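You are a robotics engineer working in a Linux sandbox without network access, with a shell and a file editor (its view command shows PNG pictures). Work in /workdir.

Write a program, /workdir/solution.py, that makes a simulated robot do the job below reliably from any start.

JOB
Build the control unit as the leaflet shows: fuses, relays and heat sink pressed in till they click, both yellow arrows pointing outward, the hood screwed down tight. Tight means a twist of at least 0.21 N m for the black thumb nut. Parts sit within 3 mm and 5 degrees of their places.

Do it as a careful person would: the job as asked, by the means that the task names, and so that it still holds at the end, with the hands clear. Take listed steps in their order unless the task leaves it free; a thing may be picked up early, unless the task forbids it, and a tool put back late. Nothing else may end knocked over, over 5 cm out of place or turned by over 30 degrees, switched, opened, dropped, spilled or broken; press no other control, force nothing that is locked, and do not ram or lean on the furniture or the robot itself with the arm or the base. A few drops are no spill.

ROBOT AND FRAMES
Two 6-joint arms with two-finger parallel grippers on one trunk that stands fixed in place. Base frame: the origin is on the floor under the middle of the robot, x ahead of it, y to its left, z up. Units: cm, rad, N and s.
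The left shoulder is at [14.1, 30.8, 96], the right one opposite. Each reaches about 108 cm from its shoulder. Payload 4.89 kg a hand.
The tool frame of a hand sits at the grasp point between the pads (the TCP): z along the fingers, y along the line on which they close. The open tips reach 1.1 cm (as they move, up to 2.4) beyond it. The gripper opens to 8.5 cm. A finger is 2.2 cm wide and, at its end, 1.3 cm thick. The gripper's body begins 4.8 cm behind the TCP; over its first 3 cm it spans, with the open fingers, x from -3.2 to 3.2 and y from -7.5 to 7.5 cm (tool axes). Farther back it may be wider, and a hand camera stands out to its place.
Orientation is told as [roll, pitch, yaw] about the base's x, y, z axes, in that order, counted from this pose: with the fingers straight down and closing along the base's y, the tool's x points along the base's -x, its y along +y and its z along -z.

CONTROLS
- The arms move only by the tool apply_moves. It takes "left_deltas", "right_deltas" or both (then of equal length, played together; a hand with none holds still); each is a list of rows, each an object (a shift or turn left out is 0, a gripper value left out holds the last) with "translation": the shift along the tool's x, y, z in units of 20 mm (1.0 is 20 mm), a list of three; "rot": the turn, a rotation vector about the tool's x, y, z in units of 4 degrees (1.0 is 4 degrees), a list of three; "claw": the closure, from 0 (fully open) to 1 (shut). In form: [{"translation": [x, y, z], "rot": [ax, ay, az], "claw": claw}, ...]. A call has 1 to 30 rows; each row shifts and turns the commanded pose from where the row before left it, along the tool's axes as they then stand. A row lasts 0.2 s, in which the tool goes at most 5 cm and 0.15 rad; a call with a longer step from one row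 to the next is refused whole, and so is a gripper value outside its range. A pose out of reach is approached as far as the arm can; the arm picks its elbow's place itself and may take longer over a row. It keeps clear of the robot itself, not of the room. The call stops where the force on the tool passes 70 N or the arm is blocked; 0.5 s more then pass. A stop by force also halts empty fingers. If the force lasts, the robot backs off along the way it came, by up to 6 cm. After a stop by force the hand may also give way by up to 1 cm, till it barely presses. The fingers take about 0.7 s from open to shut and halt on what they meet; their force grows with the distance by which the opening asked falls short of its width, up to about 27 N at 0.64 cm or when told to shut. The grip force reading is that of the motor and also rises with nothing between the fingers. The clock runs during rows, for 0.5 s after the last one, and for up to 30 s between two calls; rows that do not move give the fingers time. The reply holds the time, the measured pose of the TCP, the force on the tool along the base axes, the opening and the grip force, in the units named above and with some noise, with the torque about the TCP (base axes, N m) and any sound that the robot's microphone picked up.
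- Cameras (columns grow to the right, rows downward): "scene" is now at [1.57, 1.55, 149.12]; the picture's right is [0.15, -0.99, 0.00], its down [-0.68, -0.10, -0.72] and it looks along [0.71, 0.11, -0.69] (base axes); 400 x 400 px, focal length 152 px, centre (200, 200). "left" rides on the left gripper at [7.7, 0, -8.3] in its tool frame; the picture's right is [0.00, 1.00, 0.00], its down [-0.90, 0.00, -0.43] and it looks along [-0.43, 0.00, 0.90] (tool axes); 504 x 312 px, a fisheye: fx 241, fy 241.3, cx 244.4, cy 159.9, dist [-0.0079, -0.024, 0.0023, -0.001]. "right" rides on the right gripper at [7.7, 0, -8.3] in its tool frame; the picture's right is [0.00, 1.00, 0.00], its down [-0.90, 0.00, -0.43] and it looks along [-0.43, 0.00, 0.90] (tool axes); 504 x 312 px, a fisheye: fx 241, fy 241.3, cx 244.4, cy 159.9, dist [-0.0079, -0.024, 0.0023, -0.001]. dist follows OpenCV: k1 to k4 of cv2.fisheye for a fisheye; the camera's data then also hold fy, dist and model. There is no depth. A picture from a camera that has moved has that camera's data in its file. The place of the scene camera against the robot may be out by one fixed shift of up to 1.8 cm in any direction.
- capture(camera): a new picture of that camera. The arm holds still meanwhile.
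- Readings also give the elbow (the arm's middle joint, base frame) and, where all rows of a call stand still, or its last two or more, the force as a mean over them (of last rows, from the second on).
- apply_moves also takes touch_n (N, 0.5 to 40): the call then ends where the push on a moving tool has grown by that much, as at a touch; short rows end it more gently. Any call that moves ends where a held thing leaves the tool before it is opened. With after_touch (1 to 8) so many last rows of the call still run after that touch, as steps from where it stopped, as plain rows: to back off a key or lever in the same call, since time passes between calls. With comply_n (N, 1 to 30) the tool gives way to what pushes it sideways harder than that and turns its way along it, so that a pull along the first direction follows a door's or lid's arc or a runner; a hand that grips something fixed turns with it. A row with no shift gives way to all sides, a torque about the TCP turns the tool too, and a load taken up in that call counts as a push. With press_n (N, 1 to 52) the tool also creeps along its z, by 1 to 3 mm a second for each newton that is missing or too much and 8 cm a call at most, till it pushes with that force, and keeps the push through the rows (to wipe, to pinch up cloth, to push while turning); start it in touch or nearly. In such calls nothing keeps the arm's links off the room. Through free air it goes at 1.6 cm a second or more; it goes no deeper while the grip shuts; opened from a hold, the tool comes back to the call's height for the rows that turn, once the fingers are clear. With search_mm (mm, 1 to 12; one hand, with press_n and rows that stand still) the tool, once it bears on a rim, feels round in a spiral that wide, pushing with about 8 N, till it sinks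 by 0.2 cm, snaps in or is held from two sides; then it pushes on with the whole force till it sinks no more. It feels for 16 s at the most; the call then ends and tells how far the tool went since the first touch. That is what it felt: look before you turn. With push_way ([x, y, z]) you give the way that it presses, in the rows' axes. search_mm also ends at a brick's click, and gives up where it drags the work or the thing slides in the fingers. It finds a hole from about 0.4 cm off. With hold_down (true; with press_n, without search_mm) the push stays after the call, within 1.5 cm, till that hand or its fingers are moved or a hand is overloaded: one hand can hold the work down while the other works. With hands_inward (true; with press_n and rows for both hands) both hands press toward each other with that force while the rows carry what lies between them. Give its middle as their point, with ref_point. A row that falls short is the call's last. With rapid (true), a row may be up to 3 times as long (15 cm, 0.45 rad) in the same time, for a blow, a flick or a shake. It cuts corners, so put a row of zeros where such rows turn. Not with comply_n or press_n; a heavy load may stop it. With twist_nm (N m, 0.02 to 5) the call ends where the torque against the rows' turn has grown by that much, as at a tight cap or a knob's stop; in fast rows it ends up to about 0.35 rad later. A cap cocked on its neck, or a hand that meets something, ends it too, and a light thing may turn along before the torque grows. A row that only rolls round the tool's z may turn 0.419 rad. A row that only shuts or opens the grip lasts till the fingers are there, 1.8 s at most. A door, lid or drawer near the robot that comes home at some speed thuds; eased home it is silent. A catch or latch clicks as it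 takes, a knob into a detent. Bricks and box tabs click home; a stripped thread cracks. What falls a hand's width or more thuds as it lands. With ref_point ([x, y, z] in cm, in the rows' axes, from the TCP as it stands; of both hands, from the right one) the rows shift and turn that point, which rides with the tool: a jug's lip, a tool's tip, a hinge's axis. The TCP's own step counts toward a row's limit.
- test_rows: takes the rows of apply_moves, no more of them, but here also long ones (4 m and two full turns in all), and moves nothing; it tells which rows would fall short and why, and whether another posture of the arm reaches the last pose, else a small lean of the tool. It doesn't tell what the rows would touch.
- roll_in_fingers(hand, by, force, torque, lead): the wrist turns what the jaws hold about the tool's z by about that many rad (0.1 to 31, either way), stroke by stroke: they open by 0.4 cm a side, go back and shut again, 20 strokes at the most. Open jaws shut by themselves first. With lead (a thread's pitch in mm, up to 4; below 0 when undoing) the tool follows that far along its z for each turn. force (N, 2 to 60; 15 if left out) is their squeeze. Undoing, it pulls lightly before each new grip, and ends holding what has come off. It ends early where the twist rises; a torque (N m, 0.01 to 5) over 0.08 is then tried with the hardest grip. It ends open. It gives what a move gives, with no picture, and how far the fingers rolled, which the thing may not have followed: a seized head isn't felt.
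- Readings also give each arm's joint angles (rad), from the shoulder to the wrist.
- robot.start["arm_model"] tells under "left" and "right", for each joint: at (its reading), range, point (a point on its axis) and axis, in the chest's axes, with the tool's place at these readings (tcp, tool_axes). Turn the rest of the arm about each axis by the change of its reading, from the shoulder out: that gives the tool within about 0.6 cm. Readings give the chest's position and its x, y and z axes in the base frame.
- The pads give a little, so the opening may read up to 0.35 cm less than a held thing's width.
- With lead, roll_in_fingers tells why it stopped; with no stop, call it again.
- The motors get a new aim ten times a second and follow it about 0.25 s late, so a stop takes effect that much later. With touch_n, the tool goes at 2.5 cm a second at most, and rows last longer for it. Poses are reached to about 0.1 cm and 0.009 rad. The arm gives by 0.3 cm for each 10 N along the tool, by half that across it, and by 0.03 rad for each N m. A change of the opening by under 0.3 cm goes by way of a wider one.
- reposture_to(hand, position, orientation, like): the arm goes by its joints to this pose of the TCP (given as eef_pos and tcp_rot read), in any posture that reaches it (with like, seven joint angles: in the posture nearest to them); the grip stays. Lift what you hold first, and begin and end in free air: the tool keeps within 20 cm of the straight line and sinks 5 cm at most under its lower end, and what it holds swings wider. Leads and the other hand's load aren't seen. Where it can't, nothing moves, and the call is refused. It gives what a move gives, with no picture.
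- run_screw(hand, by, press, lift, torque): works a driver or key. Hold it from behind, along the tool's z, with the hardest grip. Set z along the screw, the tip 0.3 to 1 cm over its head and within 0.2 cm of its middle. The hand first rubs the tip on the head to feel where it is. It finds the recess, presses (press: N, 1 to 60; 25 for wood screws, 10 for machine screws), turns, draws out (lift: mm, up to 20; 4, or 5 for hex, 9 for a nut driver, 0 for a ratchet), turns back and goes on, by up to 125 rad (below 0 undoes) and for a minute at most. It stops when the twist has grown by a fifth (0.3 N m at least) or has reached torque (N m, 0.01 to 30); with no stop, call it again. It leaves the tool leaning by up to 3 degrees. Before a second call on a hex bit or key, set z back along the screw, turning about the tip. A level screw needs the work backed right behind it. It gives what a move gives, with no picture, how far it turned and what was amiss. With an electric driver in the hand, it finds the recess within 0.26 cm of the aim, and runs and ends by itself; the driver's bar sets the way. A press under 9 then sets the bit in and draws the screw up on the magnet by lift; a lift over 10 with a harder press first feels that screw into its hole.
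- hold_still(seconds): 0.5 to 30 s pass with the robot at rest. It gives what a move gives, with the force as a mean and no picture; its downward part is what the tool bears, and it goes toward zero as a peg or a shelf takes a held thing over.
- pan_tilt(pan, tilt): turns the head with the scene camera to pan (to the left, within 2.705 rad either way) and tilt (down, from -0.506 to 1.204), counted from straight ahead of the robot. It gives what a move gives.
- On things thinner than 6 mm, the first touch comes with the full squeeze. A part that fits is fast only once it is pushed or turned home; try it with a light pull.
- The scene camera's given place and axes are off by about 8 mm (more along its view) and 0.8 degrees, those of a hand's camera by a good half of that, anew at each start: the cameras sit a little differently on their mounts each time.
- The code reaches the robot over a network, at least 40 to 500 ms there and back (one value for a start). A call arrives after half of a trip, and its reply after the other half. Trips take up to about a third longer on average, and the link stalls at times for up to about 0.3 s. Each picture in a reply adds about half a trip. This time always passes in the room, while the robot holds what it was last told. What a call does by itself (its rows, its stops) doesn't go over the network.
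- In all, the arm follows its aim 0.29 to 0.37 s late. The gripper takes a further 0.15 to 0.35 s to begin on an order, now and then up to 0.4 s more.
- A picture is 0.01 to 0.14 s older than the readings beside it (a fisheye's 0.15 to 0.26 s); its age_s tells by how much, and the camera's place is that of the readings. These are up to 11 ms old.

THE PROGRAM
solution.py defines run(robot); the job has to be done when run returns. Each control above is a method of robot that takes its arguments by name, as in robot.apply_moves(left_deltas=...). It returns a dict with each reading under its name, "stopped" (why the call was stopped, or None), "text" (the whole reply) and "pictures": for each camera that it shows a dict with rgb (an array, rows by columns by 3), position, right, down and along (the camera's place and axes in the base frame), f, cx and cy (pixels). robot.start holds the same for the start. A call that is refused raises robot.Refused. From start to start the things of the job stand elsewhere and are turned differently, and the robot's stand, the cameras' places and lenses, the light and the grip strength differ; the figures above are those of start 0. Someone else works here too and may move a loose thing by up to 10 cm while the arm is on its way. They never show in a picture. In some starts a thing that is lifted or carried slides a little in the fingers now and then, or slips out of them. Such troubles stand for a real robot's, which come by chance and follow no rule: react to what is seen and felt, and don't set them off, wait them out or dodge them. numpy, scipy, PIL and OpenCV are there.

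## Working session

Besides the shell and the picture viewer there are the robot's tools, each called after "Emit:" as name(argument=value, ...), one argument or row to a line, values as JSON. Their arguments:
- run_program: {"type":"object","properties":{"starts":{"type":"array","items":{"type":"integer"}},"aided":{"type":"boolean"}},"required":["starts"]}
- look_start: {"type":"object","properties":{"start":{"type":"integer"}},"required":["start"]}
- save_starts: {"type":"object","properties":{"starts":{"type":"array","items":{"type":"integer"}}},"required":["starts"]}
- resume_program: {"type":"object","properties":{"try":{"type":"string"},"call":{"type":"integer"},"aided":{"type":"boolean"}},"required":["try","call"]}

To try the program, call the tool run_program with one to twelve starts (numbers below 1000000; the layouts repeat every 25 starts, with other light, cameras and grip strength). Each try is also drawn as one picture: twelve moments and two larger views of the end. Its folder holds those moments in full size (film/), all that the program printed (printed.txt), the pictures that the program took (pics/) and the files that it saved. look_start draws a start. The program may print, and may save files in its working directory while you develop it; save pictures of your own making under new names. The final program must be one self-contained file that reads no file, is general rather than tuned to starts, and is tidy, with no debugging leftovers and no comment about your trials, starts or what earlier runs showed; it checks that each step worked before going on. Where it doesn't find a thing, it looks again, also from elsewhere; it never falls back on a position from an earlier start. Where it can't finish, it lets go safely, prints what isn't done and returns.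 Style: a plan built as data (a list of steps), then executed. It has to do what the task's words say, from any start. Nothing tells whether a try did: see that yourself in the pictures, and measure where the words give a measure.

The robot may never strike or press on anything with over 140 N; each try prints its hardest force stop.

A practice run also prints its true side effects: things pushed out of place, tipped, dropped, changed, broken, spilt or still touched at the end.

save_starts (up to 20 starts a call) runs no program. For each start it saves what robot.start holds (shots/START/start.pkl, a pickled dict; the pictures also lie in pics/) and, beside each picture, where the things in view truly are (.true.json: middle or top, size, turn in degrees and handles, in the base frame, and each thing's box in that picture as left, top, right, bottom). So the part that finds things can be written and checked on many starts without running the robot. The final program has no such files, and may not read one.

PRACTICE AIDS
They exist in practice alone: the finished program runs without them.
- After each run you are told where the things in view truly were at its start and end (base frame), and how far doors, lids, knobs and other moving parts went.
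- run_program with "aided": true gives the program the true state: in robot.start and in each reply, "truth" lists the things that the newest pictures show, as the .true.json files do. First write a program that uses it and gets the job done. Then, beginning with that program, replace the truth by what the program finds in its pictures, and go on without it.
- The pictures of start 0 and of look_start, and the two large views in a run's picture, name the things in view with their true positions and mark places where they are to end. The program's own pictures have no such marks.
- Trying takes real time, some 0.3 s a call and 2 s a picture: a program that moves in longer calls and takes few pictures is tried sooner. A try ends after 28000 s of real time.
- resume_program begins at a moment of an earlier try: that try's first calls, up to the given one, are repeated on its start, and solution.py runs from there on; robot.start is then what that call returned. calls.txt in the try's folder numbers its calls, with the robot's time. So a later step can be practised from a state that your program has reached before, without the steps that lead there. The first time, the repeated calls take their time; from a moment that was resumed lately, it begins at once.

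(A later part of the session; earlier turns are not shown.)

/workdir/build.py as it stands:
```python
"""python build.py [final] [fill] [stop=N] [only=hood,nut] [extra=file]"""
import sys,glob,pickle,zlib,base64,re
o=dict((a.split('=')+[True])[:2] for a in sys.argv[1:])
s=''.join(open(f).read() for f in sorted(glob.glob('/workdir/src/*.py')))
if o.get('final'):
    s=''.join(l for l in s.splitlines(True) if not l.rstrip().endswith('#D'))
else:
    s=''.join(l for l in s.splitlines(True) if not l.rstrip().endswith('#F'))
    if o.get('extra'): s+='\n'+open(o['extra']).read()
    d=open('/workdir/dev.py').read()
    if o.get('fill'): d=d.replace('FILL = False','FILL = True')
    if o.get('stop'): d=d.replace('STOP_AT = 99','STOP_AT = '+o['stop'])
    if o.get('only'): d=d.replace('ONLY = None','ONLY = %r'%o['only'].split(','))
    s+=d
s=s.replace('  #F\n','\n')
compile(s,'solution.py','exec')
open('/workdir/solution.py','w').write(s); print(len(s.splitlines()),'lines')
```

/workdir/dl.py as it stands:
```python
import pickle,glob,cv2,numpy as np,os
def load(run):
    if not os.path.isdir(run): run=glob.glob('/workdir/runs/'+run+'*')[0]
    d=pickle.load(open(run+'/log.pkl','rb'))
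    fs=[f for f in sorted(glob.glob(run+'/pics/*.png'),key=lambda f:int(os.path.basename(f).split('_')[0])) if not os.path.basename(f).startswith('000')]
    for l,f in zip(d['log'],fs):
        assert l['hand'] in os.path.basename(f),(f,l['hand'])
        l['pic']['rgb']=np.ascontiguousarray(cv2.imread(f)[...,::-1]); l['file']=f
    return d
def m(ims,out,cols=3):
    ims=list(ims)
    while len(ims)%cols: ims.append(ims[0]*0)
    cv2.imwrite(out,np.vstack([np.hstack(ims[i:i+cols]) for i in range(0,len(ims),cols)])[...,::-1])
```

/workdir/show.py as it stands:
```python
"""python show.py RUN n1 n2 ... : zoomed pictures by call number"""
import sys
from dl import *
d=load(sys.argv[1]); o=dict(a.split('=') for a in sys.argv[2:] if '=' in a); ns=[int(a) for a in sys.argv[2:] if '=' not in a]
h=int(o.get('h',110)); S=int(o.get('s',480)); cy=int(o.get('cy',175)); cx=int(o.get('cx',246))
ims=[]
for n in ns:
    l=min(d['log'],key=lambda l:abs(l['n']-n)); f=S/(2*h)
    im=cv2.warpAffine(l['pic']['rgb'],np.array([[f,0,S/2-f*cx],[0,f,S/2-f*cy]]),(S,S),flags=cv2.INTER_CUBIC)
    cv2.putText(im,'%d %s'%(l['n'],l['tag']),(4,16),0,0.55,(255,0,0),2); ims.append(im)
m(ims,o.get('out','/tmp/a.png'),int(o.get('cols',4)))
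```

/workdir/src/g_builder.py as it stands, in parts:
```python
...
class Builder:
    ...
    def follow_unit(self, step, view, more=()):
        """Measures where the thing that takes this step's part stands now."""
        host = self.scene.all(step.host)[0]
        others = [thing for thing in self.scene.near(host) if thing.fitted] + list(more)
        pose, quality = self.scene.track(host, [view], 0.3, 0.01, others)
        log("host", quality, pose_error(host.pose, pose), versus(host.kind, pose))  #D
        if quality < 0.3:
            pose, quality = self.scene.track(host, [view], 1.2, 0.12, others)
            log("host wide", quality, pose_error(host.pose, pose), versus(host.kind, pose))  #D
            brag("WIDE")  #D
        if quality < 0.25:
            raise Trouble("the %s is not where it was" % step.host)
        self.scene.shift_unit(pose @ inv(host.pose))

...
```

Emit:
run_program(
  starts=[4,13],
  aided=true,
)

```text
start 4: the program ran to its end; ended at 233 s after 91 calls; force stops 0; side effects: unit hood is still touched; picture: runs/015_start4/film.png
truly, at the start (base frame, cm): control board middle [70.7, 56.1, 75.4], turned 57.0 degrees; white spacer middle [64.7, 39.4, 74.6], turned -47.0 degrees; white spacer middle [63.7, 6.2, 74.6], turned -142.0 degrees; cooling fan middle [86.8, 22.7, 76.5], turned 155.0 degrees; mains inlet middle [68.1, -8.1, 75.6], turned -46.0 degrees; clear hood middle [89.7, -6.7, 78.7], turned -51.0 degrees; cartridge fuse middle [86.5, 46.5, 75.3], turned -125.0 degrees; cartridge fuse middle [90.4, 43.8, 75.3], turned -125.0 degrees; plug-in relay middle [87.0, 54.1, 75.2], turned -103.0 degrees; plug-in relay middle [80.3, 67.5, 75.2], turned -172.0 degrees; heat sink middle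 [77.0, 73.1, 75.2], turned 12.0 degrees; black thumb nut middle [65.5, -2.2, 74.9], turned -26.0 degrees; black thumb nut middle [69.4, 6.2, 74.9], turned -78.0 degrees; steel chassis middle [74.7, 31.0, 77.9], turned -90.0 degrees
truly, at the end (base frame, cm): control board middle [70.7, 56.1, 75.4], turned 57.0 degrees; white spacer middle [64.7, 39.4, 74.6], turned -47.0 degrees; white spacer middle [96.1, 29.5, 74.6], turned -69.0 degrees; white spacer middle [97.2, 20.1, 74.6], turned 131.0 degrees; white spacer middle [63.7, 6.2, 74.6], turned -142.0 degrees; cooling fan middle [86.8, 22.7, 76.5], turned 155.0 degrees; mains inlet middle [68.1, -8.1, 75.6], turned -46.0 degrees; clear hood middle [74.8, 31.1, 87.6], turned 90.0 degrees; cartridge fuse middle [90.4, 43.8, 75.3], turned -125.0 degrees; plug-in relay middle [87.0, 54.1, 75.2], turned -103.0 degrees; plug-in relay middle [80.3, 67.5, 75.2], turned -172.0 degrees; heat sink middle [77.0, 73.1, 75.2], turned 12.0 degrees; black thumb nut middle [65.5, -2.2, 74.9], turned -26.0 degrees; black thumb nut middle [69.4, 6.2, 74.9], turned -78.0 degrees; steel chassis middle [74.7, 31.0, 77.9], turned -90.0 degrees; fuse rest middle [88.4, 45.2, 74.6], turned -125.0 degrees
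|hoo WIDE TROUBLE(the chassis is not where it was) WIDE TROUBLE(the chassis is not where it was) WIDE TROUBLE(the chassis is not where it was) WIDE TROUBLE(the chassis is not where it was) CRASH ^^^^^^^
  File "solution.py", line 1285, in align
    self.follow_unit(step, view, [arm.load])
    ~~~~~~~~~~~~~~~~^^^^^^^^^^^^^^^^^^^^^^^^
  File "solution.py", line 1277, in follow_unit
    raise Trouble("the %s is not where it was" % step.host)
<run_path>.Trouble: the chassis is not where it was

real 157 s, cpu 33 s, calls 91, pictures 27, clock 232.8

start 13: the program ran to its end; ended at 118 s after 41 calls; force stops 0; side effects: unit hood is still touched; picture: runs/015_start13/film.png
truly, at the start (base frame, cm): control board middle [72.6, 51.4, 75.4], turned 81.0 degrees; white spacer middle [94.3, 63.3, 74.6], turned -119.0 degrees; white spacer middle [81.4, 38.1, 74.6], turned 70.0 degrees; cooling fan middle [66.2, -15.7, 76.5], turned 132.0 degrees; mains inlet middle [82.4, 5.3, 75.6], turned 120.0 degrees; clear hood middle [82.8, -18.4, 78.7], turned 87.0 degrees; cartridge fuse middle [91.5, 41.8, 75.3], turned -95.0 degrees; cartridge fuse middle [96.3, 41.4, 75.3], turned -95.0 degrees; plug-in relay middle [84.1, 56.6, 75.2], turned -33.0 degrees; plug-in relay middle [88.3, 65.9, 75.2], turned -37.0 degrees; heat sink middle [91.7, 50.4, 75.2], turned -87.0 degrees; black thumb nut middle [72.9, 1.6, 74.9], turned -172.0 degrees; black thumb nut middle [72.5, -4.2, 74.9], turned -7.0 degrees; steel chassis middle [74.7, 21.0, 77.9], turned -90.0 degrees
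truly, at the end (base frame, cm): control board middle [72.6, 51.4, 75.4], turned 81.0 degrees; white spacer middle [81.4, 38.1, 74.6], turned 70.0 degrees; white spacer middle [94.2, 11.8, 74.6], turned -158.0 degrees; cooling fan middle [66.2, -15.7, 76.5], turned 132.0 degrees; mains inlet middle [82.4, 5.3, 75.6], turned 120.0 degrees; clear hood middle [74.7, 21.1, 90.7], turned 90.0 degrees; cartridge fuse middle [91.5, 41.8, 75.3], turned -95.0 degrees; cartridge fuse middle [96.3, 41.4, 75.3], turned -95.0 degrees; plug-in relay middle [84.1, 56.6, 75.2], turned -33.0 degrees; plug-in relay middle [88.3, 65.9, 75.2], turned -37.0 degrees; heat sink middle [91.7, 50.4, 75.2], turned -87.0 degrees; black thumb nut middle [72.9, 1.6, 74.9], turned -172.0 degrees; steel chassis middle [74.7, 21.0, 77.9], turned -90.0 degrees; fuse rest middle [93.9, 41.7, 74.6], turned -95.0 degrees; leaflet middle [116.2, 22.4, 87.3], turned -93.0 degrees
missed-fan |hoo WIDE TROUBLE(the chassis is not where it was) CRASH own(arm, step)
    ~~~~~~~~~~~~~^^^^^^^^^^^
  File "solution.py", line 1197, in put_down
    spot = self.free_spot(arm, step)
  File "solution.py", line 1187, in free_spot
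    raise Trouble("there is no room to put the %s down" % thing.kind)
<run_path>.Trouble: there is no room to put the hood down

real 80 s, cpu 22 s, calls 41, pictures 15, clock 117.9
```

```bash
cd /workdir && cut -c1-200 runs/015_start4/dev.txt | head -30; cut -c1-200 runs/015_start13/dev.txt | head -20; python show.py 015_start4 36 38 40 42 h=156 cy=156 s=600 cols=2
```

```text
[11 23s survey] survey board 0.6/0; spacer 0.8/-0; spacer 0.7/0; fan 0.6/-180; inlet 0.7/-0; hood 0.6/0; fuse 0.7/-2; fuse 0.7/1; relay 0.7/-3; relay 0.6/-0; sink 0.9/-59; nut 0.7/0; nut 0.7/0; rest 0
[25 65s calibrate] calibration left [ 0.057 -0.041  0.494 -0.009  0.003  0.    -0.142  0.574 -0.03   0.001] 0.612 7
======== step 12 hood cpu 17
[28 76s hover hood] hover board 0.6/0; spacer 0.8/-0; spacer 0.7/0; fan 0.6/-180; inlet 0.7/-0; fuse 0.7/-2; fuse 0.7/1; relay 0.7/-3; relay 0.6/-0; sink 0.9/-59; nut 0.7/0; nut 0.7/0 
[29 81s hover hood] grasp left 1.140 0.282 0.511
[31 83s close hood] close look 0.674 [ 0.014  0.006  0.     0.     0.    -0.002] truth-est [0.06 0.06 0.03] yaw 0.1 tilt 0
[33 88s close hood] gripped 1.210 [0.9 0.  1.1] [ 0.04  -0.003 -0.018 -0.001 -0.002  0.001]
[35 90s held hood] hold 1.210 0.627 -0.050 0.000 truth-est [-0.06  0.06  0.07] yaw 0.1 tilt 0
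[37 98s seat hood] hold 1.210 0.581 -0.050 0.000 truth-est [-0.06 -0.07  0.  ] yaw 0.3 tilt 0
[37 98s seat hood] host 0.000 [-0.3   -0.3    0.     0.     0.    -0.013] truth-est [0.39 0.32 0.03] yaw 0.8 tilt 0
[37 98s seat hood] host wide 0.000 [-1.2   -1.2    0.     0.     0.    -0.129] truth-est [1.29 1.22 0.03] yaw 7.4 tilt 0
[37 98s seat hood] TROUBLE the chassis is not where it was
[38 100s seat hood] spot [81.038  3.818 73.97 ] 1.066
[40 110s seat hood] down [ 0.009 -0.054 -0.002  0.002 -0.001 -0.004]
[45 118s hover hood] hover board 0.6/0; spacer 0.8/-0; fan 0.1/180; inlet 0.7/-0; **MISSED hood [89.6 -6.8 75.9]; fuse 0.7/-2; fuse 0.7/1; relay 0.7/-3; relay 0.6/-0; sink 0.9/-59; nut 0.7/0; **MISSED
[46 122s hover hood] grasp left 1.140 0.000 -1.381
[48 124s close hood] close look 0.615 [ 0.024  0.019  0.     0.     0.    -0.001] truth-est [0.05 0.   0.03] yaw -0.3 tilt 0
[50 129s close hood] gripped 1.190 [-1.4 -0.2 -0.5] [-0.002  0.002 -0.01  -0.001 -0.     0.002]
[52 131s held hood] hold 1.190 0.545 -0.050 0.000 truth-est [ 0.01 -0.08 -0.08] yaw -0.1 tilt 0
[54 136s seat hood] hold 1.150 0.576 -0.050 0.000 truth-est [-0.07 -0.04  0.09] yaw -0.1 tilt 0
[54 136s seat hood] host 0.000 [-0.3   -0.3    0.     0.     0.    -0.013] truth-est [0.39 0.32 0.03] yaw 0.8 tilt 0
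[54 136s seat hood] host wide 0.000 [-1.2   -1.2    0.     0.     0.    -0.121] truth-est [1.29 1.22 0.03] yaw 7.0 tilt 0
[54 136s seat hood] TROUBLE the chassis is not where it was
[55 139s seat hood] spot [80.931  5.74  73.97 ] 1.573
[57 147s seat hood] down [-0.137 -0.064 -0.009 -0.002  0.001 -0.002]
[62 160s hover hood] hover board 0.6/0; spacer 0.8/-0; fan 0.1/180; inlet 0.7/-0; hood 1.9/-29; fuse 0.7/-2; fuse 0.7/1; relay 0.7/-3; relay 0.6/-0; sink 0.9/-59; rest 0.7/0; **MISSED hood [74.6 31.  
[63 165s hover hood] grasp left 1.140 0.000 1.277
[65 168s close hood] close look 0.618 [ 0.004 -0.069  0.     0.     0.    -0.   ] truth-est [0.07 0.06 0.03] yaw -0.3 tilt 0
[68 174s close hood] gripped 1.220 [ 0.2 -0.3  0.9] [ 0.107 -0.049 -0.087 -0.002  0.001  0.004]
[70 176s held hood] hold 1.220 0.473 -0.000 0.000 truth-est [ 0.04  0.1  -0.01] yaw -0.1 tilt 0
[12 31s survey] survey board 0.1/0; spacer 0.1/0; spacer 0.1/0; **MISSED fan [ 66.2 -15.7  74. ]; inlet 0.1/1; hood 1.2/0; fuse 0.1/-4; fuse 0.1/-2; relay 0.1/-4; relay 0.1/5; sink 0.3/-4; nut 0.2/-0;
[27 79s calibrate] calibration left [-0.149 -0.001 -0.054  0.     0.003  0.003 -0.018  0.002  0.033 -0.004] 0.606 7
======== step 12 hood cpu 15
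[30 91s hover hood] hover nut 1.1/0 
[31 96s hover hood] grasp left 1.140 0.282 1.139
[33 99s close hood] close look 0.637 [ 0.039 -0.054  0.     0.     0.     0.001] truth-est [ 0.02 -0.14 -0.03] yaw 0.5 tilt 0
[36 107s close hood] gripped 1.180 [-0.2  0.5  0.1] [ 0.103 -0.059 -0.079  0.002  0.001 -0.   ]
[38 109s held hood] hold 1.180 0.547 -0.000 0.000 truth-est [-0.1   0.09  0.06] yaw -0.4 tilt 0
[40 115s seat hood] hold 1.180 0.568 -0.000 0.000 truth-est [-0.03  0.    0.13] yaw 0.3 tilt 0
[40 115s seat hood] host 0.000 [-0.3   -0.3    0.     0.     0.    -0.013] truth-est [ 0.35  0.23 -0.03] yaw 0.9 tilt 0
[40 115s seat hood] host wide 0.000 [-1.2   -1.2    0.     0.     0.    -0.133] truth-est [ 1.25  1.13 -0.03] yaw 7.7 tilt 0
[40 115s seat hood] TROUBLE the chassis is not where it was
Traceback (most recent call last):
  File "solution.py", line 1401, in run
    builder.carry_out(step)
    ~~~~~~~~~~~~~~~~~^^^^^^
  File "solution.py", line 1391, in carry_out
    self.fit(self.take(step), step)
    ~~~~~~~~^^^^^^^^^^^^^^^^^^^^^^^
  File "solution.py", line 1328, in fit
```

View /tmp/a.png

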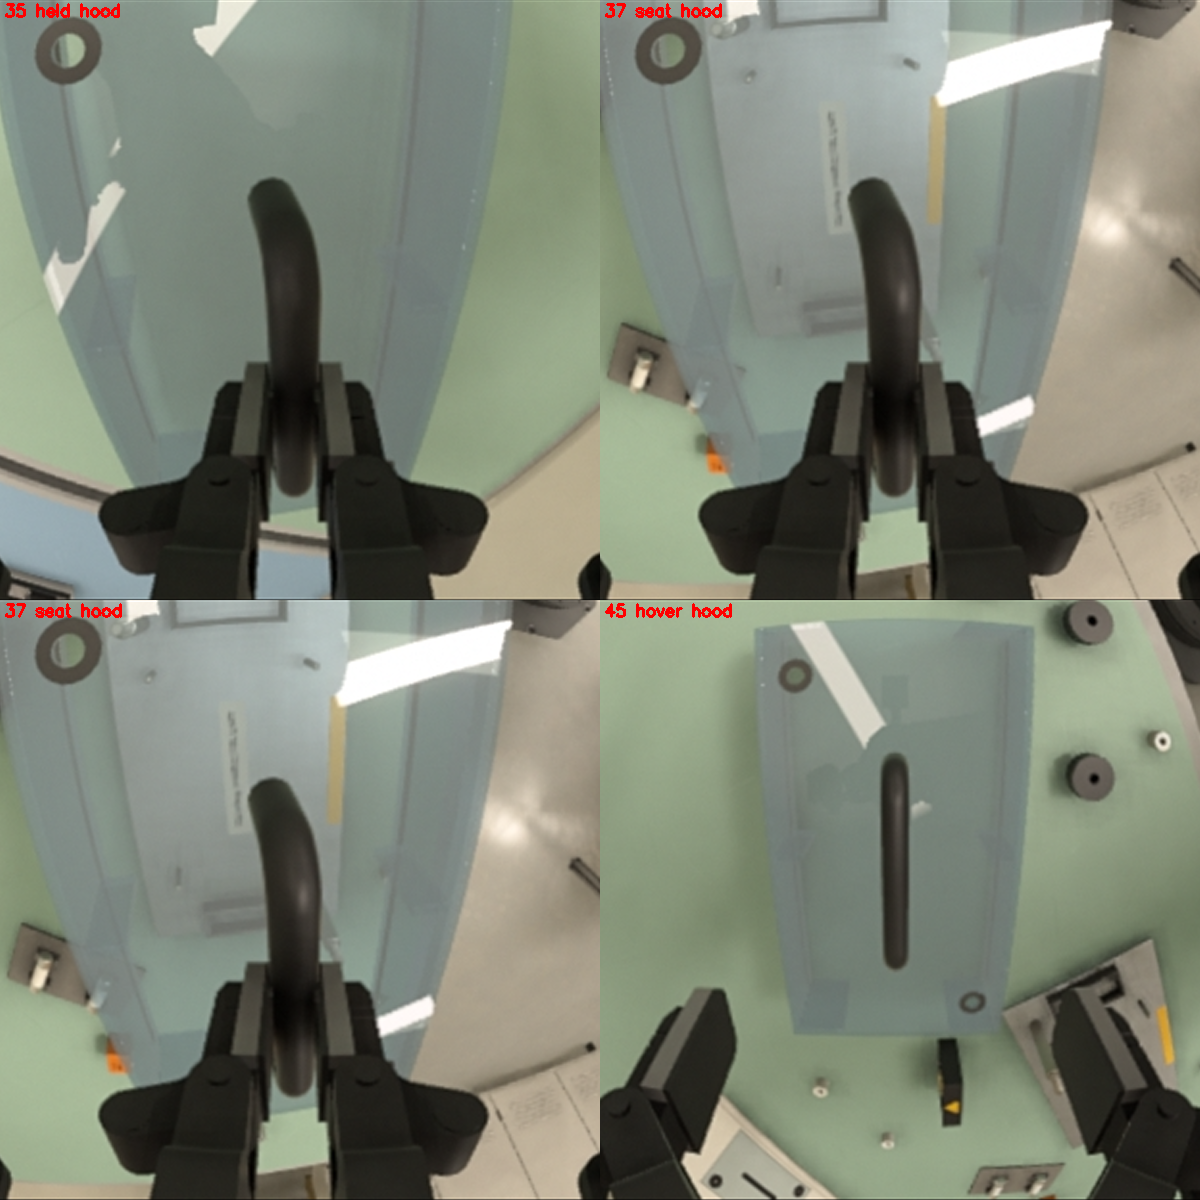

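```bash
cd /workdir && python - <<'EOF'
def sub(f,a,b,n=1):
    s=open(f).read(); assert s.count(a)>=1,(f,a); open(f,'w').write(s.replace(a,b) if n==0 else s.replace(a,b,n))
g='src/g_builder.py'
sub(g,'''if thing.fitted] + list(more)''','''if thing.fitted] + [thing for thing in more if thing.kind != "hood"]''')
EOF
python build.py fill only=hood,nut
```

```text
1518 lines
```

Emit:
run_program(
  starts=[4,13],
  aided=true,
)

```text
start 4: the program ran to its end; ended at 570 s after 118 calls; force stops 0; side effects: none; picture: runs/016_start4/film.png
truly, at the start (base frame, cm): control board middle [70.7, 56.1, 75.4], turned 57.0 degrees; white spacer middle [64.7, 39.4, 74.6], turned -47.0 degrees; white spacer middle [63.7, 6.2, 74.6], turned -142.0 degrees; cooling fan middle [86.8, 22.7, 76.5], turned 155.0 degrees; mains inlet middle [68.1, -8.1, 75.6], turned -46.0 degrees; clear hood middle [89.7, -6.7, 78.7], turned -51.0 degrees; cartridge fuse middle [86.5, 46.5, 75.3], turned -125.0 degrees; cartridge fuse middle [90.4, 43.8, 75.3], turned -125.0 degrees; plug-in relay middle [87.0, 54.1, 75.2], turned -103.0 degrees; plug-in relay middle [80.3, 67.5, 75.2], turned -172.0 degrees; heat sink middle [77.0, 73.1, 75.2], turned 12.0 degrees; black thumb nut middle [65.5, -2.2, 74.9], turned -26.0 degrees; black thumb nut middle [69.4, 6.2, 74.9], turned -78.0 degrees; steel chassis middle [74.7, 31.0, 77.9], turned -90.0 degrees
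truly, at the end (base frame, cm): control board middle [70.7, 56.1, 75.4], turned 57.0 degrees; white spacer middle [64.7, 39.4, 74.6], turned -47.0 degrees; white spacer middle [96.1, 29.5, 74.6], turned -69.0 degrees; white spacer middle [97.2, 20.1, 74.6], turned 131.0 degrees; white spacer middle [63.7, 6.2, 74.6], turned -142.0 degrees; cooling fan middle [86.8, 22.7, 76.5], turned 155.0 degrees; mains inlet middle [68.1, -8.1, 75.6], turned -46.0 degrees; clear hood middle [74.5, 31.1, 79.4], turned 90.0 degrees; cartridge fuse middle [86.5, 46.5, 75.3], turned -125.0 degrees; cartridge fuse middle [90.4, 43.8, 75.3], turned -125.0 degrees; plug-in relay middle [87.0, 54.1, 75.2], turned -103.0 degrees; plug-in relay middle [80.3, 67.5, 75.2], turned -172.0 degrees; heat sink middle [77.0, 73.1, 75.2], turned 12.0 degrees; black thumb nut middle [70.2, 39.8, 81.4], turned -11.0 degrees; black thumb nut middle [79.1, 22.3, 81.6], turned 61.0 degrees
|hoo t0.13 |nut t1.27 r1.27 r1.25 r1.19 r1.20 r1.14 r1.46 |nut t0.69 r0.62 r0.57 r0.48 r0.42 r0.30 r0.24 r0.13 r0.10
real 402 s, cpu 27 s, calls 118, pictures 45, clock 570.1

start 13: the program ran to its end; ended at 640 s after 149 calls; force stops 0; side effects: none; picture: runs/016_start13/film.png
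truly, at the start (base frame, cm): control board middle [72.6, 51.4, 75.4], turned 81.0 degrees; white spacer middle [94.3, 63.3, 74.6], turned -119.0 degrees; white spacer middle [81.4, 38.1, 74.6], turned 70.0 degrees; cooling fan middle [66.2, -15.7, 76.5], turned 132.0 degrees; mains inlet middle [82.4, 5.3, 75.6], turned 120.0 degrees; clear hood middle [82.8, -18.4, 78.7], turned 87.0 degrees; cartridge fuse middle [91.5, 41.8, 75.3], turned -95.0 degrees; cartridge fuse middle [96.3, 41.4, 75.3], turned -95.0 degrees; plug-in relay middle [84.1, 56.6, 75.2], turned -33.0 degrees; plug-in relay middle [88.3, 65.9, 75.2], turned -37.0 degrees; heat sink middle [91.7, 50.4, 75.2], turned -87.0 degrees; black thumb nut middle [72.9, 1.6, 74.9], turned -172.0 degrees; black thumb nut middle [72.5, -4.2, 74.9], turned -7.0 degrees; steel chassis middle [74.7, 21.0, 77.9], turned -90.0 degrees
truly, at the end (base frame, cm): control board middle [72.6, 51.4, 75.4], turned 81.0 degrees; white spacer middle [94.3, 63.3, 74.6], turned -119.0 degrees; white spacer middle [81.4, 38.1, 74.6], turned 70.0 degrees; white spacer middle [89.9, 12.2, 74.6], turned 151.0 degrees; white spacer middle [94.2, 11.8, 74.6], turned -158.0 degrees; cooling fan middle [66.2, -15.7, 76.5], turned 132.0 degrees; mains inlet middle [82.4, 5.3, 75.6], turned 120.0 degrees; clear hood middle [74.7, 21.1, 79.4], turned 90.0 degrees; cartridge fuse middle [91.5, 41.8, 75.3], turned -95.0 degrees; cartridge fuse middle [96.3, 41.4, 75.3], turned -95.0 degrees; plug-in relay middle [84.1, 56.6, 75.2], turned -33.0 degrees; plug-in relay middle [88.3, 65.9, 75.2], turned -37.0 degrees; heat sink middle [91.7, 50.4, 75.2], turned -87.0 degrees; black thumb nut middle [79.0, 12.2, 81.4], turned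 141.0 degrees; black thumb nut middle [70.3, 29.8, 81.8], turned 41.0 degrees
missed-fan |hoo t0.09 WIDE |nut TROUBLE(the fingers did not close on the nut) TROUBLE(the nut is not where it was) t1.26 r1.17 r1.14 r1.14 r1.42 |nut t0.71 r0.57 r0.44 r0.35 r0.32 r0.24 r0.14 r0.09 r0.06
real 416 s, cpu 40 s, calls 149, pictures 53, clock 640.0
```

```bash
cd /workdir && sed -n '/step 13/,$p' runs/016_start4/dev.txt | cut -c1-330; sed -n '/step 12/,$p' runs/016_start13/dev.txt | cut -c1-300 | grep -v align
```

```text
======== step 13 nut cpu 17
[50 122s hover nut] hover board 0.7/1; spacer 0.9/-0; fan 0.7/180; fuse 0.7/1; relay 0.7/-2; relay 0.6/-1; sink 0.8/-60 
[51 129s hover nut] grasp left 2.760 0.000 -0.068
[53 132s close nut] close look 0.624 [ 0.    -0.019  0.     0.     0.     0.   ] truth-est [0.13 0.03 0.04] yaw 0.0 tilt 0
[56 138s close nut] gripped 2.800 [ 0.1  0.1 -0.4] [-0.004  0.034  0.022  0.001  0.     0.001]
[58 140s held nut] hold 2.800 0.570 -0.050 0.000 truth-est [-0.15  0.09 -0.07] yaw -0.0 tilt 0
[60 145s seat nut] hold 2.800 0.389 -0.050 0.000 truth-est [-0.13 -0.01 -0.08] yaw -0.0 tilt 0
[60 145s seat nut] host 0.565 [-0.187  0.142  0.     0.     0.    -0.005] truth-est [0.13 0.08 0.11] yaw -0.1 tilt 0
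[60 145s seat nut] align [-0.191  0.115  0.    -0.003  0.002 -0.004]
[62 147s seat nut] hold 2.800 0.391 -0.050 0.000 truth-est [-0.14  0.02 -0.07] yaw -0.0 tilt 0
[62 147s seat nut] host 0.564 [ 0.008 -0.011  0.     0.     0.     0.   ] truth-est [0.12 0.09 0.11] yaw -0.1 tilt 0
[62 147s seat nut] align [-0.068  0.037  0.    -0.003  0.002 -0.004]
[64 149s seat nut] hold 2.800 0.374 -0.050 0.000 truth-est [-0.15  0.02 -0.07] yaw 0.0 tilt 0
[64 149s seat nut] host 0.550 [-0.008  0.023  0.     0.     0.     0.001] truth-est [0.13 0.07 0.11] yaw -0.1 tilt 0
[64 149s seat nut] align [ 0.037  0.063  0.    -0.003  0.002 -0.003]
[65 152s seat nut] lowered stopped in row 7: TOUCH 1.273 [1.2 0.7 0.6] tq: [0.05, -0.09, 0.0] | w: 2.8 | ff: 39.9
[66 172s seat nut] rolled 1.233 [0.4 0.3 0.2] None mf: [0.11, 0.06, 0.16] | tq: [-0.01, 0.01, -0.03] | w: 4.17 | ff: 0.0 | fingers rolled: 5.201 | strokes: 3
[67 172s rolled nut] truth-est [ 0.21 -0.04  0.75] yaw 0.0 tilt 0
[68 201s rolled nut] rolled 1.223 [-0.2 -0.2 -0.1] None mf: [0.35, 0.17, -0.05] | tq: [0.02, -0.01, -0.01] | w: 4.17 | ff: 0.1 | fingers rolled: 5.201 | strokes: 3
[69 201s rolled nut] truth-est [ 0.21 -0.04  0.65] yaw 0.0 tilt 0
[70 232s rolled nut] rolled 1.210 [-0.4  0.   1. ] None mf: [-0.05, 0.09, -0.07] | tq: [-0.03, 0.0, 0.0] | w: 4.17 | ff: 0.1 | fingers rolled: 5.201 | strokes: 4
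[71 232s rolled nut] truth-est [ 0.21 -0.04  0.55] yaw 0.0 tilt 0
[72 252s rolled nut] rolled 1.165 [ 0.4  0.3 -0.3] None mf: [0.03, -0.01, -0.01] | tq: [-0.01, 0.01, -0.04] | w: 4.17 | ff: 0.1 | fingers rolled: 5.201 | strokes: 3
[73 252s rolled nut] truth-est [ 0.21 -0.04  0.45] yaw -0.0 tilt 0
[74 281s rolled nut] rolled 1.137 [ 0.3  0.  -0.8] None mf: [0.17, 0.11, 0.11] | tq: [0.02, -0.01, 0.0] | w: 4.17 | ff: 0.0 | fingers rolled: 5.201 | strokes: 3
[75 281s rolled nut] truth-est [ 0.21 -0.04  0.35] yaw -0.0 tilt 0
[76 313s rolled nut] rolled 1.476 [ 0.6  0.7 -0.2] the grip shut on nothing mf: [0.04, -0.24, 0.98] | tq: [0.03, 0.02, 0.01] | w: 0.0 | ff: 29.4 | fingers rolled: 2.74 | strokes: 3 | stopped: the grip shut on nothing
[77 313s rolled nut] truth-est [ 0.21 -0.04  0.35] yaw 0.0 tilt 0
[82 322s done nut] host 0.559 [ 0.042  0.151  0.     0.     0.    -0.   ] truth-est [ 0.09 -0.18  0.11] yaw -0.1 tilt 0
[82 322s done nut] done 0.611 [ 0.059 -0.103  0.193  0.059  0.011  0.   ] truth-est [ 0.17 -0.19  0.35] yaw -0.0 tilt 0            
======== step 14 nut cpu 24
[84 326s hover nut] hover board 0.7/1; spacer 0.9/-0; fan 0.7/180; fuse 0.7/1; relay 0.7/-2; relay 0.6/-1; sink 0.8/-60 
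[85 331s hover nut] grasp left 2.760 0.000 0.066
[87 334s close nut] close look 0.626 [0.001 0.019 0.    0.    0.    0.   ] truth-est [ 0.13 -0.02  0.04] yaw 0.0 tilt 0
[89 339s close nut] gripped 2.800 [-0.1  1.1  1. ] [-0.062  0.021  0.022  0.001  0.004  0.002]
[91 340s held nut] hold 2.800 0.546 -0.000 0.000 truth-est [-0.12  0.05 -0.09] yaw -0.0 tilt 0
[93 346s seat nut] hold 2.800 0.550 -0.000 0.000 truth-est [-0.1   0.03  0.01] yaw -0.0 tilt 0
[93 346s seat nut] host 0.507 [ 0.126 -0.184  0.     0.     0.    -0.002] truth-est [-0.04  0.01  0.11] yaw 0.0 tilt 0
[93 346s seat nut] align [ 0.03  -0.144  0.    -0.001  0.001  0.004]
[95 349s seat nut] hold 2.800 0.560 -0.000 0.000 truth-est [-0.07  0.05  0.01] yaw 0.0 tilt 0
[95 349s seat nut] host 0.509 [ 0.01  -0.022  0.     0.     0.    -0.   ] truth-est [-0.05  0.03  0.11] yaw 0.0 tilt 0
[95 349s seat nut] align [ 0.011 -0.056  0.    -0.001  0.001  0.003]
[96 352s seat nut] lowered stopped in row 9: TOUCH 0.688 [ 0.  -0.5  0.9] tq: [0.0, -0.02, 0.01] | w: 2.8 | ff: 40.1
[97 372s seat nut] rolled 0.608 [-0.7  0.3 -0.1] None mf: [0.2, 0.11, -0.14] | tq: [0.0, -0.02, 0.01] | w: 4.15 | ff: 0.1 | fingers rolled: 5.201 | strokes: 3
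[98 372s rolled nut] truth-est [-0.05  0.03  0.65] yaw -0.0 tilt 0
[99 401s rolled nut] rolled 0.561 [ 0.2  0.4 -0.1] None mf: [-0.06, 0.15, 0.08] | tq: [-0.05, -0.01, -0.02] | w: 4.15 | ff: 0.1 | fingers rolled: 5.201 | strokes: 3
[100 401s rolled nut] truth-est [-0.05  0.03  0.55] yaw -0.0 tilt 0
[101 431s rolled nut] rolled 0.486 [0.6 0.1 1. ] None mf: [-0.05, 0.07, -0.22] | tq: [-0.01, 0.01, 0.02] | w: 4.15 | ff: 0.1 | fingers rolled: 5.201 | strokes: 4
[102 431s rolled nut] truth-est [-0.05  0.03  0.45] yaw -0.0 tilt 0
[103 452s rolled nut] rolled 0.392 [0.2 0.3 0.1] None mf: [0.53, 0.09, 0.14] | tq: [-0.02, 0.05, 0.01] | w: 4.15 | ff: 0.0 | fingers rolled: 5.201 | strokes: 3
[104 452s rolled nut] truth-est [-0.05  0.03  0.45] yaw 0.0 tilt 0
[105 481s rolled nut] rolled 0.330 [ 0.5 -0.5 -0.1] None mf: [0.05, 0.07, -0.2] | tq: [0.0, -0.01, 0.04] | w: 4.15 | ff: 0.0 | fingers rolled: 5.201 | strokes: 3
[106 481s rolled nut] truth-est [-0.05  0.03  0.35] yaw -0.0 tilt 0
[107 511s rolled nut] rolled 0.242 [-0.7  0.6  0. ] None mf: [0.06, -0.02, 0.02] | tq: [-0.03, -0.02, -0.01] | w: 4.13 | ff: 0.0 | fingers rolled: 5.201 | strokes: 4
[108 511s rolled nut] truth-est [-0.05  0.03  0.25] yaw 0.0 tilt 0
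[109 531s rolled nut] rolled 0.109 [-0.5  1.6 -1. ] None mf: [0.32, 0.01, 0.01] | tq: [0.01, 0.01, 0.03] | w: 4.13 | ff: 0.1 | fingers rolled: 5.201 | strokes: 3
[110 531s rolled nut] truth-est [-0.05  0.03  0.15] yaw -0.0 tilt 0
[111 557s rolled nut] rolled 0.107 [0.2 0.1 0.3] the twist at the wrist rose to the torque asked for mf: [0.17, -0.1, -0.04] | tq: [0.02, -0.01, 0.03] | w: 4.13 | ff: 0.1 | fingers rolled: 1.693 | strokes: 3 | stopped: the twist at the wrist rose to the torque asked for
[112 557s rolled nut] truth-est [-0.05  0.03  0.15] yaw -0.0 tilt 0
[117 566s done nut] host 0.551 [-0.17   0.067  0.     0.     0.     0.006] truth-est [0.02 0.06 0.11] yaw -0.3 tilt 0
[117 566s done nut] done 0.660 [ 0.028 -0.012 -0.058 -0.001  0.012 -0.   ] truth-est [ 0.17 -0.02  0.15] yaw 0.0 tilt 0              
======== step 12 hood cpu 12
[30 88s hover hood] hover nut 1.1/0 
[31 94s hover hood] grasp left 1.140 0.282 1.137
[33 97s close hood] close look 0.634 [ 0.018 -0.038  0.     0.     0.     0.   ] truth-est [ 0.04 -0.14 -0.02] yaw 0.5 tilt 0
[36 105s close hood] gripped 1.220 [-0.6 -1.1 -0.8] [ 0.048 -0.134 -0.037 -0.004 -0.     0.003]
[38 107s held hood] hold 1.220 0.583 -0.000 0.000 truth-est [-0.13  0.09  0.04] yaw -0.4 tilt 0
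[40 113s seat hood] hold 1.220 0.614 -0.000 0.000 truth-est [-0.02  0.05  0.14] yaw 0.1 tilt 0
[40 113s seat hood] host 0.430 [ 0.013  0.022  0.     0.     0.    -0.001] truth-est [ 0.03 -0.09 -0.02] yaw 0.0 tilt 0
[42 116s seat hood] hold 1.220 0.602 -0.000 0.000 truth-est [-0.11  0.07  0.1 ] yaw 0.1 tilt 0
[42 116s seat hood] host 0.421 [-0.015 -0.01   0.     0.     0.    -0.   ] truth-est [ 0.05 -0.09 -0.02] yaw 0.0 tilt 0
[44 118s seat hood] hold 1.220 0.606 -0.000 0.000 truth-est [-0.08  0.06  0.06] yaw 0.0 tilt 0
[44 118s seat hood] host 0.421 [ 0.016 -0.     0.     0.     0.     0.   ] truth-est [ 0.03 -0.08 -0.02] yaw 0.0 tilt 0
[46 124s seat hood] hold 1.220 0.559 -0.000 0.000 truth-est [-0.02  0.01  0.12] yaw 0.1 tilt 0
[46 124s seat hood] host 0.368 [ 0.002 -0.003  0.     0.     0.    -0.   ] truth-est [ 0.03 -0.08 -0.02] yaw 0.1 tilt 0
[48 126s seat hood] hold 1.220 0.562 -0.000 0.000 truth-est [-0.03  0.01  0.13] yaw 0.1 tilt 0
[48 126s seat hood] host 0.375 [-0.008  0.007  0.     0.     0.     0.   ] truth-est [ 0.04 -0.09 -0.02] yaw 0.0 tilt 0
[49 131s seat hood] lowered stopped in row 15: TOUCH 0.091 [-0.2  0.5 -2. ] tq: [0.06, 0.07, 0.02] | w: 1.22 | ff: 43.7
[54 140s done hood] host 0.300 [ 0.01   0.028  0.     0.     0.    -0.003] truth-est [ 0.03 -0.12 -0.02] yaw 0.2 tilt 0
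[54 140s done hood] host wide 0.300 [ 0.01   0.028  0.     0.     0.    -0.003] truth-est [ 0.03 -0.12 -0.02] yaw 0.2 tilt 0
[54 140s done hood] done 0.616 [-0.05   0.038  0.112  0.002  0.003  0.   ] truth-est [ 0.03 -0.02  0.05] yaw 0.2 tilt 0      
======== step 13 nut cpu 17
[57 153s hover nut] grasp left 2.760 0.000 -0.107
[59 156s close nut] close look 0.650 [ 0.01  -0.009  0.     0.     0.     0.   ] truth-est [ 0.04 -0.13 -0.02] yaw -0.0 tilt 0
[62 163s close nut] gripped 0.000 [-0.4 -0.6  0.8] [-0.143 -0.036  0.035 -0.     0.001  0.001]
[62 163s close nut] TROUBLE the fingers did not close on the nut
[67 173s hover nut] hover **MISSED nut [72.9  1.6 74. ]; **MISSED nut [65.3  3.3 74. ] 
[67 173s hover nut] TROUBLE the nut is not where it was
[72 185s hover nut] hover **MISSED nut [65.3  3.3 74. ] 
[73 191s hover nut] grasp left 2.760 0.000 0.084
[75 194s close nut] close look 0.638 [ 0.014 -0.031  0.     0.     0.     0.   ] truth-est [ 0.1  -0.09 -0.02] yaw 0.0 tilt 0
[78 202s close nut] gripped 2.750 [-0.6 -0.7  0. ] [-0.145  0.022 -0.112 -0.002 -0.003  0.001]
[80 204s held nut] hold 2.750 0.585 -0.050 0.000 truth-est [-0.09 -0.12  0.06] yaw -0.0 tilt 1
[82 210s seat nut] hold 2.750 0.517 -0.050 0.000 truth-est [-0.1  -0.08  0.01] yaw 0.0 tilt 1
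[82 210s seat nut] host 0.525 [-0.144  0.021  0.     0.     0.     0.001] truth-est [ 0.17 -0.04  0.05] yaw 0.2 tilt 0
[84 212s seat nut] hold 2.750 0.519 -0.050 0.000 truth-est [-0.1  -0.09  0.04] yaw -0.0 tilt 1
[84 212s seat nut] host 0.515 [ 0.061  0.022  0.     0.     0.    -0.004] truth-est [ 0.11 -0.06  0.05] yaw 0.4 tilt 0
[85 215s seat nut] lowered stopped in row 7: TOUCH 1.258 [ 1.  -0.5  0.8] tq: [-0.04, -0.01, -0.02] | w: 2.75 | ff: 44.1
[86 236s seat nut] rolled 1.158 [1.  0.1 0.5] None mf: [-0.17, -0.01, 0.36] | tq: [-0.01, -0.01, 0.02] | w: 4.13 | ff: 0.0 | fingers rolled: 5.201 | strokes: 3
[87 236s rolled nut] truth-est [ 0.06 -0.19  0.69] yaw -0.0 tilt 0
[88 267s rolled nut] rolled 1.133 [ 0.  -0.2  0.4] None mf: [-0.1, 0.08, -0.19] | tq: [-0.01, 0.01, -0.01] | w: 4.13 | ff: 0.1 | fingers rolled: 5.201 | strokes: 3
[89 267s rolled nut] truth-est [ 0.06 -0.19  0.59] yaw 0.0 tilt 0
[90 300s rolled nut] rolled 1.118 [-0.5  0.8 -0.2] None mf: [0.22, 0.03, -0.01] | tq: [-0.02, -0.01, -0.02] | w: 4.13 | ff: 0.2 | fingers rolled: 5.201 | strokes: 4
[91 300s rolled nut] truth-est [ 0.06 -0.19  0.49] yaw -0.0 tilt 0
[92 324s rolled nut] rolled 1.413 [-0.2  0.8 -0.8] the grip shut on nothing mf: [-0.28, 0.01, 1.71] | tq: [0.04, -0.02, -0.01] | w: 0.01 | ff: 28.2 | fingers rolled: 2.793 | strokes: 2 | stopped: the grip shut on nothing
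[93 324s rolled nut] truth-est [ 0.06 -0.19  0.39] yaw 0.0 tilt 0
[98 333s done nut] host 0.552 [ 0.103 -0.017  0.     0.     0.    -0.001] truth-est [ 0.01 -0.04  0.05] yaw 0.4 tilt 0
[98 333s done nut] done 0.634 [ 0.005 -0.036  0.094  0.012 -0.001  0.   ] truth-est [-0.06 -0.17  0.39] yaw -0.0 tilt 0          
======== step 14 nut cpu 30
[109 366s search] search fuse 0.6/-0; nut 0.8/0 {'leaflet': 1, 'chassis': 1, 'board': 1, 'rest': 1, 'inlet': 1, 'relay': 2, 'fuse': 2, 'spacer': 4, 'fan': 1, 'hood': 1, 'nut': 2, 'sink': 1}
[112 378s hover nut] hover fuse 0.6/-0 
[113 383s hover nut] grasp left 2.760 0.000 -0.386
[115 387s close nut] close look 0.613 [ 0.002 -0.002  0.     0.     0.     0.   ] truth-est [ 0.09 -0.13 -0.02] yaw 0.0 tilt 0
[118 394s close nut] gripped 2.760 [0.3 0.4 0.2] [ 0.    -0.089  0.083 -0.001  0.003 -0.001]
[120 396s held nut] hold 2.760 0.508 -0.050 0.000 truth-est [-0.02 -0.07  0.07] yaw -0.0 tilt 1
[122 401s seat nut] hold 2.760 0.469 -0.050 0.000 truth-est [-0.03 -0.03 -0.02] yaw 0.0 tilt 1
[122 401s seat nut] host 0.601 [-0.05  -0.026  0.     0.     0.    -0.   ] truth-est [ 0.06 -0.02  0.05] yaw 0.4 tilt 0
[124 404s seat nut] hold 2.760 0.478 -0.050 0.000 truth-est [-0.06 -0.05  0.1 ] yaw 0.0 tilt 1
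[124 404s seat nut] host 0.603 [ 0.003  0.017  0.     0.     0.    -0.001] truth-est [ 0.06 -0.03  0.05] yaw 0.5 tilt 0
[126 407s seat nut] hold 2.760 0.472 -0.050 0.000 truth-est [-0.02 -0.02  0.08] yaw -0.0 tilt 1
[126 407s seat nut] host 0.597 [ 0.013 -0.036  0.     0.     0.     0.   ] truth-est [0.04 0.   0.05] yaw 0.5 tilt 0
[127 411s seat nut] lowered stopped in row 11: TOUCH 0.713 [0.4 0.4 2. ] tq: [0.07, -0.05, -0.03] | w: 2.76 | ff: 44.0
[128 431s seat nut] rolled 0.563 [0.2 0.2 0.4] None mf: [0.18, 0.11, 0.63] | tq: [-0.01, -0.02, -0.01] | w: 4.13 | ff: 0.1 | fingers rolled: 5.201 | strokes: 3
[129 431s rolled nut] truth-est [ 0.12 -0.06  0.59] yaw 0.0 tilt 0
[130 461s rolled nut] rolled 0.416 [0.9 0.1 0.1] None mf: [0.17, -0.22, 0.05] | tq: [0.0, -0.02, 0.03] | w: 4.13 | ff: 0.1 | fingers rolled: 5.201 | strokes: 3
[131 461s rolled nut] truth-est [ 0.12 -0.06  0.49] yaw -0.0 tilt 0
[132 492s rolled nut] rolled 0.392 [-0.1  0.2  0. ] None mf: [0.11, 0.0, 0.09] | tq: [0.03, -0.02, -0.03] | w: 4.13 | ff: 0.1 | fingers rolled: 5.201 | strokes: 4
[133 492s rolled nut] truth-est [ 0.12 -0.06  0.39] yaw -0.0 tilt 0
[134 514s rolled nut] rolled 0.340 [-0.4  0.1 -0.6] None mf: [-0.04, 0.05, -0.16] | tq: [0.0, 0.0, 0.02] | w: 4.13 | ff: 0.0 | fingers rolled: 5.201 | strokes: 3
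[135 514s rolled nut] truth-est [ 0.12 -0.06  0.39] yaw 0.0 tilt 0
[136 544s rolled nut] rolled 0.244 [0.  0.7 0.4] None mf: [-0.3, 0.1, -0.18] | tq: [0.01, -0.01, 0.0] | w: 4.13 | ff: 0.0 | fingers rolled: 5.201 | strokes: 3
[137 544s rolled nut] truth-est [ 0.12 -0.06  0.29] yaw 0.0 tilt 0
[138 576s rolled nut] rolled 0.162 [0.8 0.2 0.1] None mf: [-0.21, -0.07, 0.05] | tq: [-0.02, -0.02, 0.01] | w: 4.13 | ff: 0.1 | fingers rolled: 5.201 | strokes: 4
[139 576s rolled nut] truth-est [ 0.02 -0.06  0.19] yaw 0.0 tilt 0
[140 598s rolled nut] rolled 0.086 [ 0.1 -0.1  0.1] None mf: [-0.13, -0.03, -0.05] | tq: [0.01, 0.0, 0.02] | w: 4.13 | ff: 0.0 | fingers rolled: 5.201 | strokes: 3
[141 598s rolled nut] truth-est [ 0.02 -0.06  0.09] yaw -0.0 tilt 0
[142 625s rolled nut] rolled 0.068 [ 0.  -0.3  0.7] the twist at the wrist rose to the torque asked for mf: [-0.16, 0.03, -0.06] | tq: [-0.01, 0.01, 0.01] | w: 4.13 | ff: 0.0 | fingers rolled: 1.466 | strokes: 3 | stopped: the twist at the wrist rose to the torque asked for
[143 625s rolled nut] truth-est [ 0.02 -0.06  0.09] yaw -0.0 tilt 0
[148 634s done nut] host 0.534 [-0.047  0.066  0.     0.     0.     0.002] truth-est [ 0.09 -0.06  0.05] yaw 0.3 tilt 0
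[148 634s done nut] done 0.657 [ 0.079 -0.017 -0.105  0.003  0.03   0.   ] truth-est [ 0.04 -0.14  0.09] yaw 0.0 tilt 0              
```

```bash
cd /workdir && python show.py 016_start13 54 67 72 75 82 87 122 148 h=156 cy=156 s=450 cols=4
```

```text
(no output)
```

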